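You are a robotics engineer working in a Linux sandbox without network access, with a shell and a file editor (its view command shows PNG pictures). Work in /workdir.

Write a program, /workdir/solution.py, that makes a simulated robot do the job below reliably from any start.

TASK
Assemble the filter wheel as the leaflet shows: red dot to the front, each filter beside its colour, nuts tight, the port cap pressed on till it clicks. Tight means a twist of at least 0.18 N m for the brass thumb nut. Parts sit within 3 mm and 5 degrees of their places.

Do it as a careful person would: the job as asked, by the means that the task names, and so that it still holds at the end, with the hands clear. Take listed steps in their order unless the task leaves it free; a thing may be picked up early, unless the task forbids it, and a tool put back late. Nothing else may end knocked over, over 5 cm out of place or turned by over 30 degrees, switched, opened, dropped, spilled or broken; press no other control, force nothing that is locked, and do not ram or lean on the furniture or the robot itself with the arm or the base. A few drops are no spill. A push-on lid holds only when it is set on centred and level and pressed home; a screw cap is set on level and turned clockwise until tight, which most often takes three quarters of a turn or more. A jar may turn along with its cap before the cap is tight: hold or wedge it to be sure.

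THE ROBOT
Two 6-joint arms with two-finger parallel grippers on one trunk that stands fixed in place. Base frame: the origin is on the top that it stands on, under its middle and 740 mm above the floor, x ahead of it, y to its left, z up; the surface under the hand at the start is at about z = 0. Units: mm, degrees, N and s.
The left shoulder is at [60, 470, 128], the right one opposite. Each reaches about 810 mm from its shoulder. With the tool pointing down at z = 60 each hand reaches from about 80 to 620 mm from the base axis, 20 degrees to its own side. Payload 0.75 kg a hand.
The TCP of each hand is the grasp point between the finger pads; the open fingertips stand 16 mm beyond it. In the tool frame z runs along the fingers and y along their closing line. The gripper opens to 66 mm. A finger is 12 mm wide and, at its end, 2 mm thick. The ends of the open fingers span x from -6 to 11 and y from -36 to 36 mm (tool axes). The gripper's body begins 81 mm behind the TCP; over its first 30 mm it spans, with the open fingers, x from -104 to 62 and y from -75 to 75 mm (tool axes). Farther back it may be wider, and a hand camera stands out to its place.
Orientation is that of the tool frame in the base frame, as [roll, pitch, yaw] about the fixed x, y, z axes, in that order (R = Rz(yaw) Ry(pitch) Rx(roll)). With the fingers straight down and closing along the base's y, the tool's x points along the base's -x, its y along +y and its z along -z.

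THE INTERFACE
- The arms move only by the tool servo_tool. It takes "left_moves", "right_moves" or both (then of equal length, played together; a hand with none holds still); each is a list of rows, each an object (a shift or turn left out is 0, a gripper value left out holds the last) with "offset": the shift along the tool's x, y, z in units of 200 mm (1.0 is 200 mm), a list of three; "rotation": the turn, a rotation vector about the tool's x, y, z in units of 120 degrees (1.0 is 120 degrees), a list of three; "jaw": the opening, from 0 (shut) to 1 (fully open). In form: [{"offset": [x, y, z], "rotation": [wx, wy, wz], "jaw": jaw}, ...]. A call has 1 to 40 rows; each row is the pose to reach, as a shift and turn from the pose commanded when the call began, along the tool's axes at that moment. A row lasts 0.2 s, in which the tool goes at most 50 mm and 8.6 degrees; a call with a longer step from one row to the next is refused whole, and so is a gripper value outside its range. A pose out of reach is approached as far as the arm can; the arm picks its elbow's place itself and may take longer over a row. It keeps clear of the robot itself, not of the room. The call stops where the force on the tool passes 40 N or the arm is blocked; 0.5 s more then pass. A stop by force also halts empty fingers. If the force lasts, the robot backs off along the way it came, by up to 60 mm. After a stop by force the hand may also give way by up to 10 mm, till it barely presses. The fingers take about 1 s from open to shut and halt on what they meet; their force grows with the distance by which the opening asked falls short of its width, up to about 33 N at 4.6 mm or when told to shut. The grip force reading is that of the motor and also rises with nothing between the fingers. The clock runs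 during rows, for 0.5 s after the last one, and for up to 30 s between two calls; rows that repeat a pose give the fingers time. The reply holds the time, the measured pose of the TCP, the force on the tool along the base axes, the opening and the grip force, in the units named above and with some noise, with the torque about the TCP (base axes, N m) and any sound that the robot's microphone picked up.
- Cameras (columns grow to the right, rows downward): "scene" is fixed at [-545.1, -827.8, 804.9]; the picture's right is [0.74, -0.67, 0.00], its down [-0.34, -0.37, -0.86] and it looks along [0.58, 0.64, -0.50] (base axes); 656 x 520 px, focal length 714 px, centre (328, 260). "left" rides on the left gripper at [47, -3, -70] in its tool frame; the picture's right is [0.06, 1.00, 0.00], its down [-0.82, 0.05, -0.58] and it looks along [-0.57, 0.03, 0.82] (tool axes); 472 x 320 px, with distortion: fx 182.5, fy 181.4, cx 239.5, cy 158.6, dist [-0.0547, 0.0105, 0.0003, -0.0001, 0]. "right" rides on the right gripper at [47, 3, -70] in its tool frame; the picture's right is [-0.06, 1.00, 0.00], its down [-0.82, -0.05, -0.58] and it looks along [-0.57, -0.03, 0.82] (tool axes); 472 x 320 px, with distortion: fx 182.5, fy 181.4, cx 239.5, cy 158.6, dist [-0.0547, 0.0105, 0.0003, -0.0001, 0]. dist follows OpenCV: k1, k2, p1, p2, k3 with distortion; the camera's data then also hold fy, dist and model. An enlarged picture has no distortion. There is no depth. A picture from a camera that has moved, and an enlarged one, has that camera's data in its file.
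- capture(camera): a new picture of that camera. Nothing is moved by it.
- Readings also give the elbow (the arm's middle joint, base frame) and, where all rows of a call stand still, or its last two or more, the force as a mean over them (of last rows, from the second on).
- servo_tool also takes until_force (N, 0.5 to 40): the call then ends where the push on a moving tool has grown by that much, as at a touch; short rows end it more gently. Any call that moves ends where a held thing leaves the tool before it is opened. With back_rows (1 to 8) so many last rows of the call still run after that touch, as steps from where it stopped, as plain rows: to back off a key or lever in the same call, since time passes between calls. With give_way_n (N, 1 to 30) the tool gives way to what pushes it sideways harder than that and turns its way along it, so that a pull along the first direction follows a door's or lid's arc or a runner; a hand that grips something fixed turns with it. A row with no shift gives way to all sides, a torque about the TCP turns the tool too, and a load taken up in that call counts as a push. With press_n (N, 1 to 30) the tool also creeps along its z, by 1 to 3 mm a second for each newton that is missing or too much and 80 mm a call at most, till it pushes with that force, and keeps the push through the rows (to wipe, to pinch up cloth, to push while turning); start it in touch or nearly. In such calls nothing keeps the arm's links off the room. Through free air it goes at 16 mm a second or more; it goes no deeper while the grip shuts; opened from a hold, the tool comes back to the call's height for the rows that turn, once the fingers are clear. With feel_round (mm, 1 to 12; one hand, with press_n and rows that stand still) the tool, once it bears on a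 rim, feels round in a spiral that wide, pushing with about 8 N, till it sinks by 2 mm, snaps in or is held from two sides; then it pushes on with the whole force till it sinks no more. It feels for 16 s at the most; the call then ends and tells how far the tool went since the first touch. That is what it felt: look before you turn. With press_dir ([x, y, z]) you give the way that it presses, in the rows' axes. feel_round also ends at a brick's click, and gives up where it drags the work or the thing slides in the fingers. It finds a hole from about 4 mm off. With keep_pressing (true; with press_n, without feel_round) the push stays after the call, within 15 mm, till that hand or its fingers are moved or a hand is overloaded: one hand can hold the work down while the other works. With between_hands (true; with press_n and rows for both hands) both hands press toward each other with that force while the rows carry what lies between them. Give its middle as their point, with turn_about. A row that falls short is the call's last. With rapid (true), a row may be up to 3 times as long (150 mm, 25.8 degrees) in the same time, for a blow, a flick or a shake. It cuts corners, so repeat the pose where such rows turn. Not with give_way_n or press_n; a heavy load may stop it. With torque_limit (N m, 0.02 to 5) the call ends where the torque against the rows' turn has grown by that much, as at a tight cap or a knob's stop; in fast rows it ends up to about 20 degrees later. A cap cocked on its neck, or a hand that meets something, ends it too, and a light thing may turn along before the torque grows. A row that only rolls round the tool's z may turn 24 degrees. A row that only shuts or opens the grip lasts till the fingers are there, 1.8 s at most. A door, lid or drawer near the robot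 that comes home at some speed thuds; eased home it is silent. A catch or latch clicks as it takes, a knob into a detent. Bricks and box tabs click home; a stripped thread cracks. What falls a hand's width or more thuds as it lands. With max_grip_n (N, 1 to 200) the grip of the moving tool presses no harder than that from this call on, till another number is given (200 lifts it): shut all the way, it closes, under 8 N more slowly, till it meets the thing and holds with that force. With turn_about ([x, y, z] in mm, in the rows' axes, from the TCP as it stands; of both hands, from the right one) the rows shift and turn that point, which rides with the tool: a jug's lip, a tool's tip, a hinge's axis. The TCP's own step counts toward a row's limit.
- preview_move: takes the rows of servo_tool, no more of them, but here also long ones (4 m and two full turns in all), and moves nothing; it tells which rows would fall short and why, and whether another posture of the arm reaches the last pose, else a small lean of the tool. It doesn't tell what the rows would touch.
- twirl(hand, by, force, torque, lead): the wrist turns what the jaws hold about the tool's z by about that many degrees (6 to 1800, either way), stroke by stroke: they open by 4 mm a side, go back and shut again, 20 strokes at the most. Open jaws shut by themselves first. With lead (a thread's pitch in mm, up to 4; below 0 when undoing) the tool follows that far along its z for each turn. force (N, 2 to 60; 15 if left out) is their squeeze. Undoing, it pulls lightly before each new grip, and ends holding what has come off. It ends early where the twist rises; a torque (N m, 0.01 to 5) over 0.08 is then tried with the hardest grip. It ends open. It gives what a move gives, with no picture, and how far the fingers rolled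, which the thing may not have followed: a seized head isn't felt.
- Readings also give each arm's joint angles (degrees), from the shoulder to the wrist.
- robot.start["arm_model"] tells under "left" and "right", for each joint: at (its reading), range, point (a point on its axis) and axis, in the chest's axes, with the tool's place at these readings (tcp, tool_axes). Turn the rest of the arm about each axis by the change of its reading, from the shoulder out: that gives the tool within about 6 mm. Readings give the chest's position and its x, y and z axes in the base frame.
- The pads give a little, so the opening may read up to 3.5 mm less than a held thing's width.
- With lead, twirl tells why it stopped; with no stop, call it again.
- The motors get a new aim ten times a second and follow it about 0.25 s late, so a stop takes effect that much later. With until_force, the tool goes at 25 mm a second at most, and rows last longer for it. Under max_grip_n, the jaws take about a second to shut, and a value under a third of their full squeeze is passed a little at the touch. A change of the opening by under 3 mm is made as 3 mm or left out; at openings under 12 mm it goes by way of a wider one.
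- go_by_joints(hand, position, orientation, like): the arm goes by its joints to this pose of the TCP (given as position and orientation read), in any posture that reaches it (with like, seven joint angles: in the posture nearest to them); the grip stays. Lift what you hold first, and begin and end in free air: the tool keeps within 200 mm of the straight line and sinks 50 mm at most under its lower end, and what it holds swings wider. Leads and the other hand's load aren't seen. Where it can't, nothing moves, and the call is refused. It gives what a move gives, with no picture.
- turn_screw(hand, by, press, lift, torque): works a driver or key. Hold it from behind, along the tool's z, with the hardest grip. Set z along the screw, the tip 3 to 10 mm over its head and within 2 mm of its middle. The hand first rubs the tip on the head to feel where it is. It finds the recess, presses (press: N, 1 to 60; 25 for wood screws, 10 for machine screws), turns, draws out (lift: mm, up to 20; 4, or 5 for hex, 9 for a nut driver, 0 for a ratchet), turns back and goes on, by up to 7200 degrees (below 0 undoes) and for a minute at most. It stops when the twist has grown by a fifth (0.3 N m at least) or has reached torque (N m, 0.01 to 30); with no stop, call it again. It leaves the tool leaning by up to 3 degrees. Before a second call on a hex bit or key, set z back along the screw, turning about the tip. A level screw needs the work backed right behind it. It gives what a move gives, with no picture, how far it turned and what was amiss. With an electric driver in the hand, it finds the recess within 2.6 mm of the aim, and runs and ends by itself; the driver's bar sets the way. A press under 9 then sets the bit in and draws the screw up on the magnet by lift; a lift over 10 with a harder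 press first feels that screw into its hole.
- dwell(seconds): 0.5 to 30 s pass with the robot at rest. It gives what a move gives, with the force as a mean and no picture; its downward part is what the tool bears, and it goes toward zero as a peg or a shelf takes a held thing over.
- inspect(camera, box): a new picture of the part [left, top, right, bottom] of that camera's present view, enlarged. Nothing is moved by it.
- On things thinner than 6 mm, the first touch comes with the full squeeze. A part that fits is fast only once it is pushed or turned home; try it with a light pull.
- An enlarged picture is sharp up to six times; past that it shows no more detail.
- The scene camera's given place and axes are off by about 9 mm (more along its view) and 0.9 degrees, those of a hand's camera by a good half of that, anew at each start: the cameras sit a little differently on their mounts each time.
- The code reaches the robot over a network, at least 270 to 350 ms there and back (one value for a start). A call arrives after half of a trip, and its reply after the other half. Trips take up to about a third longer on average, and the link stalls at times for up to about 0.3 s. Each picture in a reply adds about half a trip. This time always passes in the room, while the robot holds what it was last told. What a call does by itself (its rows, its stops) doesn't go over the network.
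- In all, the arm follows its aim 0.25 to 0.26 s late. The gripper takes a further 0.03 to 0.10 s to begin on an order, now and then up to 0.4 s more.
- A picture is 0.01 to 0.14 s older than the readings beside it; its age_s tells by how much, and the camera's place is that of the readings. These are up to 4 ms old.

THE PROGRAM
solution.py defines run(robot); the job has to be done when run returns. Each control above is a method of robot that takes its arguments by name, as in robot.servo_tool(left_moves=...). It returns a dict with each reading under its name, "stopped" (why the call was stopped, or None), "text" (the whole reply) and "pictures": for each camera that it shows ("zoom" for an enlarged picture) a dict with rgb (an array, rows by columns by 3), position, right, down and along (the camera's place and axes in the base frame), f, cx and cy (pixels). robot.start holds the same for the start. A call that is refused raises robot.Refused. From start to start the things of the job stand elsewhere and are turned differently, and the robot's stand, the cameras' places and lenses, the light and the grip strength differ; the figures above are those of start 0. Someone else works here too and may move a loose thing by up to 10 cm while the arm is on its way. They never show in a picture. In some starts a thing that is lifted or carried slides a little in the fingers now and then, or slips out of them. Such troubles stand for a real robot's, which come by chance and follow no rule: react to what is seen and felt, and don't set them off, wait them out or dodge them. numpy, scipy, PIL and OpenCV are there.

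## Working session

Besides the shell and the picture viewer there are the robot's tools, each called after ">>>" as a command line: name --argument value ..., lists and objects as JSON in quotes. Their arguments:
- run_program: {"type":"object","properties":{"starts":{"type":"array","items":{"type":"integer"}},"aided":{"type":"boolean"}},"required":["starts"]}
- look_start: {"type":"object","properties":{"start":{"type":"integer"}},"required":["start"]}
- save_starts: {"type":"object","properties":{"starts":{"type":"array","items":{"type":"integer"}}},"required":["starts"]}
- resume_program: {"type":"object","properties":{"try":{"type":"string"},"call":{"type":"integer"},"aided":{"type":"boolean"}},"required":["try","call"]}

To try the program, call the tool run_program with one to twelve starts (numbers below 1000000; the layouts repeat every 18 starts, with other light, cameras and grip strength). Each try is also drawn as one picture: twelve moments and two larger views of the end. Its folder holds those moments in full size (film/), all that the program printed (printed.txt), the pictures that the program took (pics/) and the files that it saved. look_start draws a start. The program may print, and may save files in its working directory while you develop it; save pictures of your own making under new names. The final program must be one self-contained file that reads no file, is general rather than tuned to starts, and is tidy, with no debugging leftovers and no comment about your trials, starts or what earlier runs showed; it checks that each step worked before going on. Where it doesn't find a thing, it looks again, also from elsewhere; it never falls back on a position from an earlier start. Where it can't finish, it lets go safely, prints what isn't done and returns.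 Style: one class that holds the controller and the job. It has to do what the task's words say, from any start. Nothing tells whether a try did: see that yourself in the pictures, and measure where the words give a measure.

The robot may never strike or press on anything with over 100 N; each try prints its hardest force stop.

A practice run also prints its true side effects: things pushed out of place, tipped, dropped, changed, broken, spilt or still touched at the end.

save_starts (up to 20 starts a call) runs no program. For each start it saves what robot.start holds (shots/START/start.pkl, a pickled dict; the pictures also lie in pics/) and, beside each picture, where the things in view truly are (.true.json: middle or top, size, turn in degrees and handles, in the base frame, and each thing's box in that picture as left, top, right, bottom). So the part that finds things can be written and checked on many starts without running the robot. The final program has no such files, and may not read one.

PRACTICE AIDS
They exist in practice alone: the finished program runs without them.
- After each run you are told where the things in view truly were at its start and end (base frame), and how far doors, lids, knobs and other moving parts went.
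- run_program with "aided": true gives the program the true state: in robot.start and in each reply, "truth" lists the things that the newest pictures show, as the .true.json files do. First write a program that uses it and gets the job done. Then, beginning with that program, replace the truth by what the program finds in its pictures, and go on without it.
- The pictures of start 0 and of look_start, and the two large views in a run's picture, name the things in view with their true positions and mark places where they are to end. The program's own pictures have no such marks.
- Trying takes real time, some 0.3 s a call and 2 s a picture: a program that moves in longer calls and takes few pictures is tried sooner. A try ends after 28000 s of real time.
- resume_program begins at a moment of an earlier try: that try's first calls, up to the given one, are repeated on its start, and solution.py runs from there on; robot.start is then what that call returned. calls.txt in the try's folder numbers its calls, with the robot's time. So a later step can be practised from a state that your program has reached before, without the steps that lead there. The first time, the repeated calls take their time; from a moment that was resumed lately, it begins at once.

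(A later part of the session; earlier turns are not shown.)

```bash
cd /workdir && cat src/d_job.py
```

```text
    # ------------------------------------------------------------ the table

    def survey(self):
        """Look over the whole table with both hands, from other places than the time before."""
        views = []
        for hand in HANDS:
            for x, y, yaw in SURVEYS[self.surveys % len(SURVEYS)]:
                pose = downward((x, SIDE[hand] * y, 220), SIDE[hand] * yaw)
                self.travel(hand, pose, gap=FULL_GAP)
                views.append(self.look(hand))
        self.surveys += 1
        return views

    def chart(self, views):
        """Keep the views, and note where things stand on the table. Gives them from above."""
        self.views = [dict(view, pose=self.camera_at(view["hand"], view["joints"]))
                      for view in views]
        layers = [top_view(view, self.floors() + 10) for view in self.views]
        taken = coverage(layers, marked) > 0.55
        taken = cv2.morphologyEx(taken.astype(np.uint8), cv2.MORPH_OPEN, np.ones((2, 2)))
        self.clutter = MAP[::2, ::2][taken[::2, ::2] > 0]
        return layers

    def prepare(self):
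        """Survey the table, find the base, and calibrate both arms against it."""
        self.sightings, self.carriers = [], {}
        for hand in HANDS:
            self.park(hand)
            if not any(self.sight_fingers(hand) for _ in self.sides(hand, 3)):
                raise RuntimeError(f"the {hand} camera does not make out its fingers")
        blue = coverage(self.chart(self.survey()), slate) * (MAP[..., 0] < 520)
        spots = peaks(cv2.blur(cv2.blur(blue, (75, 75)), (15, 15)), 0.2, 1000)
        if not spots:
            raise RuntimeError("the base is not in sight")
        self.carriers["base"] = frame((*spots[0], TABLE_TO_BASE))
        if not all(self.calibrate(hand) for hand in HANDS[::-1]):
            raise RuntimeError("the base is not made out")
        self.chart(self.views)
        self.spare_cover = self.find(COVER)
        return True

    def seat_of(self, part):
        return self.carriers[part.carrier] @ frame(part.seat)

    def assembly(self, without=None):
        """The solids of the base and of the parts that are on it, but for the one so named."""
        solids = [] if without == "base" else placed(self.carriers["base"], BASE_SOLIDS)
        for part in self.fitted:
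            if part.name != without:
                solids += placed(self.seat_of(part), solids_of(part))
        return solids

    def floors(self):
        """For each place on MAP, the height at which a loose part would lie there."""
        if not self.carriers:
            return np.zeros(MAP.shape[:2])
        base = self.carriers["base"]
        floors = TABLE_TO_BASE * (abs((MAP - base[:2, 3]) @ base[:2, :2]).max(-1) < 77)
        if COVER in self.fitted:
            floors[floors > 0] += NUT_SEAT
        elif WHEEL in self.fitted:
            floors[distances(base[:3, 3]) < WHEEL.radius] += BUSH_HEIGHT + WHEEL_TOP
        return floors

    def obstacles(self, spot=(0, 0), spared=0.0):
        """The solids on the table, leaving out loose things within spared mm of the spot."""
        base = self.carriers["base"]
        solids = [*ROBOT_SOLIDS, *self.assembly(), *placed(base, plate(0) + LEAFLET_SOLIDS)]
        for cover in (self.carriers.get("cover"), self.spare_cover):
            if cover is not None:
                solids += placed(cover, plate(EYELET_TOP))
        loose = self.clutter[(np.linalg.norm(self.clutter - spot[:2], axis=1) > spared)
                             & (abs(self.clutter - base[:2, 3]).max(1) > 95)]
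        return np.array(solids + [(x, y, 0, 45, 2) for x, y in loose])

    def known(self, part):
        """The solids that stand out of base, wheel and cover, but for those at the part's seat."""
        solids, floors, seat = self.assembly(), self.floors(), self.seat_of(part)[:2, 3]
        if self.spare_cover is not None and part is not COVER:
            solids += placed(self.spare_cover, COVER_SOLIDS)
        return [(*spot, foot, top, radius) for *spot, foot, top, radius in solids
                if radius < 20 and top > at(floors, spot) and np.linalg.norm(seat - spot) > 10]

    def resemblance(self, part, views, height=10):
        """For each place on MAP, how much it looks like the part, this high above its floor."""
        known, heights = self.known(part), self.floors() + height
        layers = [top_view(blinded(view, known), heights) for view in views]
        scores = likeness(layers, part.colour, part.hole, part.radius)
        for *spot, _, _, radius in known:
            scores[distances(spot) < radius] = 0
        for *spot, _, _, radius in ROBOT_SOLIDS:
            scores[distances(spot) < radius + min(part.extent, 60) - 10] = 0
        return scores

    def candidates(self, part, views):
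        """Places that look like the part, the likeliest first."""
        scores = self.resemblance(part, views)
        ahead, aside = np.moveaxis(MAP - self.carriers["base"][:2, 3], -1, 0)
        scores[(ahead > 205) & ((abs(aside) < 200) | (aside > 370))] = 0      # the leaflets
        scores[(aside < -585) | (aside > 445)] = 0                            # other workplaces
        scores *= 1 - 0.5 * ramp(aside, 260, 340)                             # another kit's parts
        doubtful = np.maximum(abs(ahead), abs(aside)) < 76 + min(part.extent, 60)
        for spot in self.doubted:
            doubtful |= distances(spot) < part.radius
        scores[doubtful] *= 0.4
        return peaks(scores, max(0.06, 0.3 * scores.max()), 1.5 * part.radius)

    def look_round(self, part, spot):
        """Places near the spot that look like the part, seen afresh from higher up."""
        hand = min(HANDS, key=lambda hand: np.linalg.norm(spot - self.shoulder[hand][:2]))
        yaw, views = self.outward(hand, spot), []
        for turn, back in ((0, 110), (0, 20), (SIDE[hand] * 150, 30)):
            over = transform(yawed(yaw + turn, (*spot, 220)), (-back, 0, 0))
            self.travel(hand, downward((max(over[0], 170), *over[1:]), yaw + turn), gap=FULL_GAP)
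            views.append(self.look(hand))
        return [other for other in self.candidates(part, views)
                if np.linalg.norm(other - spot) < 200]

    def places(self, part):
        """Where to look for the part: where it should be, then round about, then anywhere."""
        charted = self.candidates(part, self.views)
        for spot in charted[:1] if self.left_at is None else [self.left_at]:
            yield spot
            yield from self.look_round(part, spot)[:3]
        yield from charted[1:2]
        for _ in range(3):
            self.chart(self.survey())
            yield from self.candidates(part, self.views)[:4]

    def examine(self, hand, part, spot):
        """The pose of the part if it lies at this spot below the hand, else None.

        A part that does not lie flat has to be seen alike from two sides.
        """
        known, seen = self.known(part), []
        for _ in self.sides(hand, 3):
            scores = self.resemblance(part, [self.look(hand)], part.grip[2])
            spots = peaks(scores * (distances(spot) < 25), 0.08, 100)
            if not spots:
                break
            anchor = frame((*spots[0], at(self.floors(), spots[0])))
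            view = blinded(self.look(hand, box(anchor, part.extent + 12, 20)), known)
            pose = recognise(view, part, anchor, self.assembly())
            if pose is not None and all(np.linalg.norm(pose[:2, 3] - other) > radius
                                        for *other, _, _, radius in known):
                if lies_flat(pose) or any(alike(part, pose, other) for other in seen):
                    return pose
                seen.append(pose)
        return None

    def find(self, part):
        """Find the part, and measure it from close by."""
        for spot in self.places(part):
            lying = frame((spot[0] - part.grip[0], spot[1], at(self.floors(), spot)))
            hand, grip = self.choose_grip(part, lying)
            if hand is not None:
                self.travel(hand, raised(grip, 62), gap=FULL_GAP)
                lying = self.examine(hand, part, spot)
                if lying is not None:
                    return lying
            self.doubted.append(spot)
        raise LookupError(f"the {part.name} is not to be found")

    # ------------------------------------------------------------ choosing

    def serves(self, hand, part):
        """Whether the hand, pointing straight down, reaches the part's seat."""
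        spot = transform(self.seat_of(part), part.grip) + (0, 0, part.entry + 3)
        return self.can_reach(hand, pinch(spot, self.outward(hand, spot)))

    def choose_seating(self, hand, part, held):
        """The cost and the turn with which a part so held best goes on its seat, if it can."""
        best = DETOUR, None
        lean = abs(righting(held))
        if lean > SEATING_LEAN or not self.serves(hand, part):
            return best
        solids, points = np.array(self.assembly()), hand_points(part.width + 2 * RELEASE)
        for turn in [0] if part in KEYED else range(0, 360, 10):
            pose = self.seat_of(part) @ yawed(turn) @ invert(held)
            if self.can_reach(hand, raised(pose, part.entry + 3)):
                cost = (self.strain(hand, pose) + 5 * crowding(transform(pose, points), solids, 4)
                        + 3 * (1 + held[0, 0]) * (part is COVER))
                if best[1] is None or cost < best[0]:
                    best = cost, turn
        return best

    def choose_grip(self, part, lying):
        """The hand and the pose that best take the part, if it can be, straight to its seat."""
        solids = self.obstacles(transform(lying, part.grip), part.extent + 10)
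        points = hand_points(part.width + 2 * OPENING)
        options, onward = [], {}
        for hand, grip in product(HANDS, grips(part, lying)):
            if self.can_reach(hand, raised(grip, 12)):
                held = invert(grip) @ lying
                lean = abs(righting(held))
                if part in KEYED or (hand, round(lean)) not in onward:
                    onward[hand, round(lean)] = self.choose_seating(hand, part, held)[0]
                cost = (self.strain(hand, grip) + crowding(transform(grip, points), solids, 10)
                        + min(onward[hand, round(lean)], DETOUR) + lean
                        + np.linalg.norm(self.wrist_offset(hand, grip)) / 300)
                options.append((cost + 10 * likes(grip, self.tried), hand, grip))
        for _ in range(min(len(options), 40)):
            options.sort(key=itemgetter(0))
            _, hand, grip = options.pop(0)
            self.make_room(hand)
            if self.allows(hand, grip):
                return hand, grip
            options = [(cost + 5 * likes(other, [grip]), *rest, other)
                       for cost, *rest, other in options]
        return None, None

    def free_spot(self):
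        """The tool's pose that sets the held part down, as upright as can be, in a free place."""
        hand, part, held = self.hand, self.part, self.held
        lean = np.clip(righting(held), -MOST_LEAN, MOST_LEAN)
        shoulders = [self.shoulder[other] for other in HANDS if self.serves(other, part)]
        body = np.vstack([ring(0, 0, 0, radius)[:, :3]
                          for radius in np.linspace(0.3, 1, 4) * (part.extent + 8)])
        points, here = hand_points(part.width + 2 * OPENING), self.tool(hand)[:3, 3]
        spots = grid(range(100, 460, 12), self.carriers["base"][1, 3] + span(264, 12), [0])
        best, solids = (np.inf, None), self.obstacles()
        for spot in sorted(spots, key=lambda spot: np.linalg.norm(spot - here)):
            way = np.linalg.norm(spot - here) / 300
            if way > best[0]:
                break
            if not any(250 < np.hypot(*(spot - shoulder)[:2]) < 555 for shoulder in shoulders):
                continue
            for turn in (0, 90, -90) if abs(lean) > SEATING_LEAN else (0,):
                pose = downward(spot, self.outward(hand, spot) + turn, lean)
                pose[:3, 3] += spot - transform(pose @ held, (0, 0, part.height / 2))
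                pose = raised(pose, -min(lowest(part, pose @ held), fingertips(pose) - 1))
                if self.can_reach(hand, raised(pose, 25)):
                    taken = np.vstack([body + spot, transform(pose, points)])
                    cost = way + self.strain(hand, pose) + crowding(taken, solids, 20)
                    best = min(best, (cost, pose), key=itemgetter(0))
        if best[1] is None:
            raise RuntimeError("there is no place to set it down")
        return best[1]

    # ------------------------------------------------------------ measuring

    def sight_held(self):
        """Measure where the part is in the hand; it may have slid, swung or turned there."""
        hand, part = self.hand, self.part
        view = self.look(hand, box(self.tool(hand) @ self.held, part.extent + 6, 18))
        view["pose"] = self.true_mount(hand)
        middle = frame(transform(self.held, part.grip))
        stance = invert(middle) @ self.held
        shape, best = posed(part.edges, stance), (0.5, middle)
        turns = sorted(span(16 if part in KEYED else 0, 2), key=abs)
        for doubt, swing, turn in (*product([4], [0], turns),
                                   *product([9], (0, 10, -10, 20, -20, 32, -32), [0])):
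            shifts = grid(span(doubt, doubt / 7), span(2, 1), span(doubt, doubt / 5))
            pose = sweep(view, shape, middle, shifts, [(0, swing, turn)], 2.5)
            match, pose = fit_upright(view, shape, pose, 3 if part in KEYED else 0.1)
            best = max(best, (match - abs(swing) / 400, pose), key=itemgetter(0))
            if best[0] > 0.7 and not swing:
                break
        self.held = best[1] @ stance

    def sight_carrier(self, name):
        """Measure the base, the wheel or the cover from where the hand is."""
        hand, pose = self.hand, self.carriers[name]
        view = self.look(hand, box(pose, 70, 30))
        if self.held is not None:
            view = blinded(view, placed(self.tool(hand) @ self.held, solids_of(self.part)))
        edges = {"base": base_edges, "wheel": wheel_edges, "cover": cover_edges}[name]
        shape = screened(edges, placed(invert(pose), self.assembly(without=name)))
        spread, best = (1, 1, 1, 0.3, 0.3, 1), 0.5
        for doubt in (0, 4):
            shifts = grid(span(doubt, 1), span(doubt, 1), [0])
            for turn in span(22 if name == "wheel" else 0, 2):
                found = sweep(view, shape, pose, shifts, [(0, 0, turn)])
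                found, match, _ = fit(view, shape, found, spread)
                if match > best:
                    best, self.carriers[name] = match, levelled(found)
            if best > 0.7:
                break
        return best > 0.5

    def sight_seated(self):
        """The pose of the part as it lies on or over its seat, or None if it is not seen there."""
        hand, part = self.hand, self.part
        seat = self.seat_of(part)
        view = self.look(hand, box(seat, part.extent + 8, part.entry + part.height))
        shape, best = screened(part.edges, placed(invert(seat), self.assembly())), (0.5, None)
        levels = [0], [part.rest + 2], np.arange(0, part.entry + 2, 1.5)
        for perch, heights in (*product([frame()], levels), *product(perches(part), [[0]])):
            pose = sweep(view, shape, seat @ perch, grid(span(3, 0.5), span(3, 0.5), heights),
                         grid([0], [0], span(22 if part is WHEEL else 0, 1)), 2.5)
            best = max(best, fit_upright(view, shape, pose, 3 if part in KEYED else 0.1),
                       key=itemgetter(0))
            if best[0] > 0.86:
                break
        return best[1]

    def inspect_seat(self, rest, slack=1.0):
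        """Look if the part lies level, at most rest mm over its seat. Gives that and its pose."""
        hand, part, seen = self.hand, self.part, None
        over = transform(self.seat_of(part), part.grip) + (0, 0, 47 + part.rest)
        self.move(hand, pinch(over, yaw_of(self.tool(hand))), gap=FULL_GAP)
        for attempt in self.sides(hand, 2):
            if attempt:
                self.sight_carrier(part.carrier)
            pose = self.sight_seated()
            if pose is not None:
                seen, miss = pose, pose[:3, 3] - self.seat_of(part)[:3, 3]
                excess = np.hypot(*miss[:2]) / 2.2, (miss[2] - rest) / 1.6, tilt_of(pose) / 3.5
                if max(excess) < slack:
                    return True, pose
        return False, seen

    # ------------------------------------------------------------ handling

    def holding(self):
        return self.gap(self.hand) > 6

    def grasp(self, part):
        self.set_gap(self.hand, 0)
        if not -4.5 < self.gap(self.hand) - part.width < 1.5:
            raise RuntimeError("the fingers have not got it")

    def pick(self, lying):
        """Take the part up from where it lies."""
        part = self.part
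        hand, grip = self.choose_grip(part, lying)
        self.left_at = transform(lying, part.grip)[:2]
        if hand is None:
            raise RuntimeError("neither hand can take it")
        self.tried.append(grip)
        if np.linalg.norm(difference(self.tool(hand), grip)[[0, 1, 3, 4, 5]]) > 35:
            self.travel(hand, raised(grip, 62))
        self.move(hand, raised(grip, 45), gap=part.width + 2 * OPENING)
        self.arrive(hand, grip)
        self.grasp(part)
        self.held = invert(self.tool(hand)) @ lying
        self.held[1, 3] -= transform(self.held, part.grip)[1]
        self.clicked = False
        self.rise(hand)
        self.chart([blinded(view, placed(lying, solids_of(part)), 5) for view in self.views])

    def let_go(self):
        """Take the load off the arm, open the fingers a little and go up."""
        hand = self.hand
        if self.held is not None:
            self.left_at = transform(self.tool(hand) @ self.held, self.part.grip)[:2]
            self.held = None
        self.relax(hand)
        self.set_gap(hand, self.gap(hand) + 2 * RELEASE + 1.5)
        self.move(hand, raised(self.tool(hand), 22), 6)

    def set_down(self):
        """Set the held part down where it can be taken better."""
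        hand = self.hand
        self.rise(hand)
        self.sight_held()
        pose = self.free_spot()
        self.travel(hand, raised(pose, 45))
        self.move(hand, raised(pose, 12), 15)
        self.move(hand, raised(pose, -2.5), 4, free=False)
        self.let_go()

    def lower(self, goal):
        """Lower the lined-up part gently till it goes no further. True if it has gone in.

        A part that is held up near the shaft's tip may have swung in the fingers instead.
        """
        hand, part = self.hand, self.part
        joints, height = self.joints(hand), part.entry - 2.5
        drops = np.linspace(0, self.above(hand, goal) - height, 5)[1:]
        self.follow(hand, joints + np.outer(drops, self.dip(hand, joints)), free=False)
        shift = self.joints(hand) - self.posture(hand, raised(goal, self.above(hand, goal)))
        while (self.above(hand, goal) > part.rest + 0.3 and height > part.rest - 4
               and self.above(hand, goal) < height + 7 and self.push(hand) < BINDING):
            height -= min(5, max(height - part.rest + 1.5, 2.5))
            start = min(self.above(hand, goal), height + 5)
            self.follow(hand, [self.posture(hand, raised(goal, between)) + shift
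                               for between in np.linspace(start, height, 3)[1:]], free=False)
        if self.above(hand, goal) > (2.5 if part is COVER else part.entry - 1.6):
            return False
        if self.above(hand, goal) > 12:
            self.sight_held()
        return tilt_of(self.tool(hand) @ self.held) < 4

    def insert(self, turn):
        """Set the held part on its seat, with this turn, and let it go."""
        hand, part = self.hand, self.part
        for _ in range(3):
            self.travel(hand, raised(self.seat_of(part) @ yawed(turn) @ invert(self.held),
                                     part.entry + 35))
            self.sight_held()
            self.sight_carrier(part.carrier)
            if abs(righting(self.held)) > SEATING_LEAN + 4:
                raise RuntimeError("it has swung round in the fingers")
            goal = self.seat_of(part) @ yawed(turn) @ invert(self.held)
            self.move(hand, raised(goal, part.entry + 2 * HOVER), 10)
            entry = transform(yawed(self.outward(hand, goal[:3, 3])), (-YIELD, 0, part.entry))
            self.line_up(hand, frame(entry) @ goal, 0.55, 0.25 if part is COVER else 1.0)
            if self.lower(goal):
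                self.let_go()
                return
            self.relax(hand)
        raise RuntimeError("it does not go on its seat")

    def press(self, pose, forces):
        """Press the part down with the fingertips, harder and harder unless it clicks."""
        hand, part = self.hand, self.part
        over = transform(pose, (0, 0, part.height)) + (0, 0, 9)
        over = pinch(over, yaw_of(self.tool(hand)), aside=3.4)
        self.move(hand, raised(over, 25), gap=min(part.width - 5, 20))
        self.arrive(hand, over, (1.2, 1.2, 3))
        for force in forces:
            self.servo(hand, [self.aim[hand]] * 8, press_n=force)
            if self.clicked:
                break
        self.move(hand, raised(over, 20), 8)

    def screw(self, pose):
        """Run the nut down in long strokes, and tighten it in short ones till the pads slip.

        Each short stroke gains a little, so there are more of them while the twist is not ample.
        """
        hand, part = self.hand, self.part
        spot = np.array([*pose[:2, 3], self.seat_of(part)[2, 3] + 8.6])
        start = pinch(spot, self.outward(hand, spot) + STROKE / 2, aside=1.0)
        self.move(hand, pinch(spot + (0, 0, 25), yaw_of(self.tool(hand)), aside=0))
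        idle, twists, down = [], [], False
        for _ in range(24):
            self.set_gap(hand, part.width + 10)
            back = self.joints(hand)[5] - self.posture(hand, start)[5]
            self.roll(hand, SIDE[hand] * back, 22)
            if (abs(difference(start, self.tool(hand))[:3]) > (1.8, 2.5, 2.5)).any():
                self.arrive(hand, start, (1.2, 1.4, 1.6))
                self.relax(hand)
            self.grasp(part)
            if down:
                friction = np.median(idle) if idle else 0.03
                twists.append(max([self.roll(hand, 9, 3) for _ in range(4)]) - friction)
                down = twists[-1] > TIGHT / 2
                enough = AMPLE if len(twists) < 6 else TIGHT
                if down and len(twists) > 1 and max(twists) >= enough:
                    self.let_go()
                    return
            else:
                twist = self.roll(hand, STROKE, 10, torque_limit=0.12)
                down, twists = bool(self.reading["stopped"]), []
                idle += [] if down else [twist]
        raise RuntimeError("it does not come tight")

    # ------------------------------------------------------------ the job

    def settle(self):
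        """See that the part sits on its seat, and make it fast. Gives that and its pose."""
        part = self.part
        sits, pose = self.inspect_seat(part.rest)
        if pose is not None and not sits:
            self.press(pose, [6])
            sits, pose = self.inspect_seat(part.rest, 1.35)
        if sits and part in NUTS:
            self.screw(pose)
            sits = self.inspect_seat(0, 1.35)[0]
        if sits and part is CAP:
            self.press(pose, [12, 20, 28])
            sits = self.clicked and self.inspect_seat(0, 1.35)[0]
        if sits and part in KEYED:
            self.carriers[part.name] = levelled(pose)
        return sits, pose

    def install(self):
        """Take the part in work one step on its way. True once it is fitted."""
        part, seat, seen = self.part, self.seat_of(self.part)[:2, 3], None
        if (self.left_at is not None and np.linalg.norm(self.left_at - seat) < 20
                and self.serves(self.hand, part)):
            sits, seen = self.settle()
            if sits:
                return True
        self.pick(seen if seen is not None and perches(part) else self.find(part))
        turn = self.choose_seating(self.hand, part, self.held)[1]
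        if turn is None:
            self.set_down()
        else:
            self.insert(turn)
        return False

    def align_wheel(self):
        """Turn the wheel by its hub toward the front. True once the red dot is there."""
        wheel = self.carriers["wheel"]
        hand, grip = self.choose_grip(WHEEL, wheel)
        if hand is None:
            raise RuntimeError("neither hand can take the hub")
        self.travel(hand, raised(grip, 55), gap=FULL_GAP)
        if not (self.sight_carrier("base") and self.sight_carrier("wheel")):
            self.tried.append(grip)
            raise RuntimeError("the wheel is not made out")
        self.carriers["wheel"] = red_to_front(self.look(hand), self.carriers["wheel"])
        error = wrap(yaw_of(self.carriers["wheel"]) - yaw_of(self.carriers["base"]))
        if abs(error) < 1.2:
            return True
        grip[:3, 3] += self.carriers["wheel"][:3, 3] - wheel[:3, 3]
        self.move(hand, raised(grip, 25), gap=WHEEL.width + 8)
        self.arrive(hand, grip, (1.2, 1.2, 1.6))
        self.relax(hand)
        self.grasp(WHEEL)
        self.roll(hand, np.clip(error, -25, 25), 2)
        self.let_go()
        return False

    def back_off(self):
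        """Get the hand at work empty and clear."""
        if self.held is not None and self.holding():
            self.set_down()
        else:
            self.let_go()

    def persist(self, step, name, tries):
        """Repeat the step till it is done, backing off after each trouble."""
        troubled, self.tried = False, []
        for _ in range(tries):
            try:
                if troubled:
                    self.back_off()
                    troubled = False
                if step():
                    return
            except (RuntimeError, self.robot.Refused) as trouble:
                print(f"{name}: {trouble}")
                troubled = True
        raise LookupError(f"{name} does not succeed")

    def assemble(self):
        self.persist(self.prepare, "finding the base", 3)
        for part in STEPS:
            if part in (CELLS[0], COVER):
                self.persist(self.align_wheel, "turning the wheel", 12)
            if part is COVER:
                self.spare_cover = None
            self.part, self.left_at = part, None
            self.persist(self.install, f"fitting the {part.name}", 14)
            self.fitted.append(part)

    def run(self):
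        try:
            self.assemble()
            print("The filter wheel is assembled.")
        except LookupError as trouble:
            missing = ", ".join(part.name for part in STEPS if part not in self.fitted)
            print(f"Stopping: {trouble}. Not done: {missing}.")
        for step in (self.back_off, *(partial(self.park, hand) for hand in HANDS)):
            try:
                step()
            except (RuntimeError, self.robot.Refused) as trouble:
                print(f"standing clear: {trouble}")
```

View /workdir/runs/037_start348/film.png

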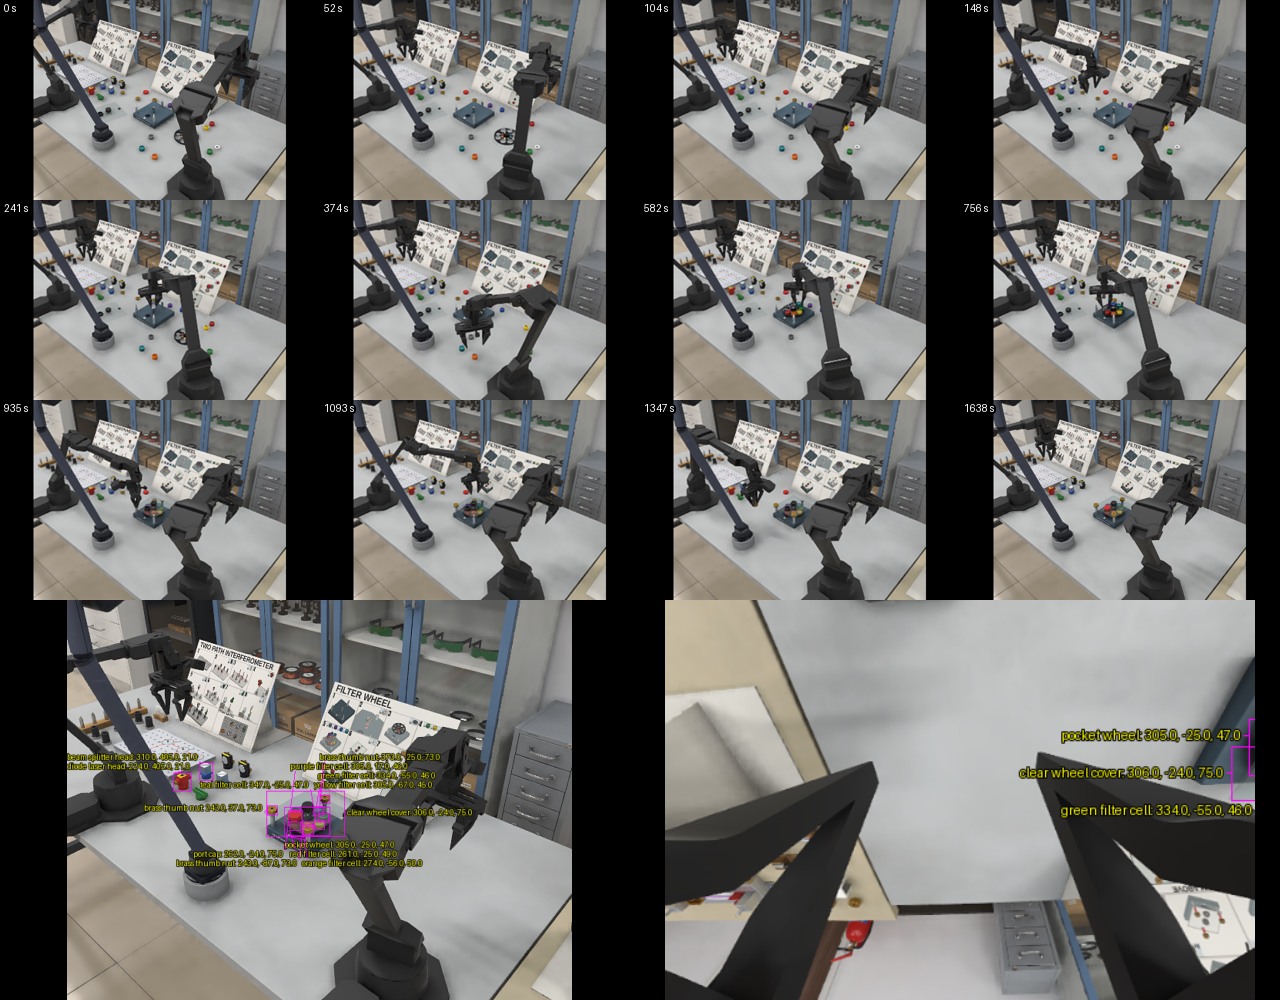

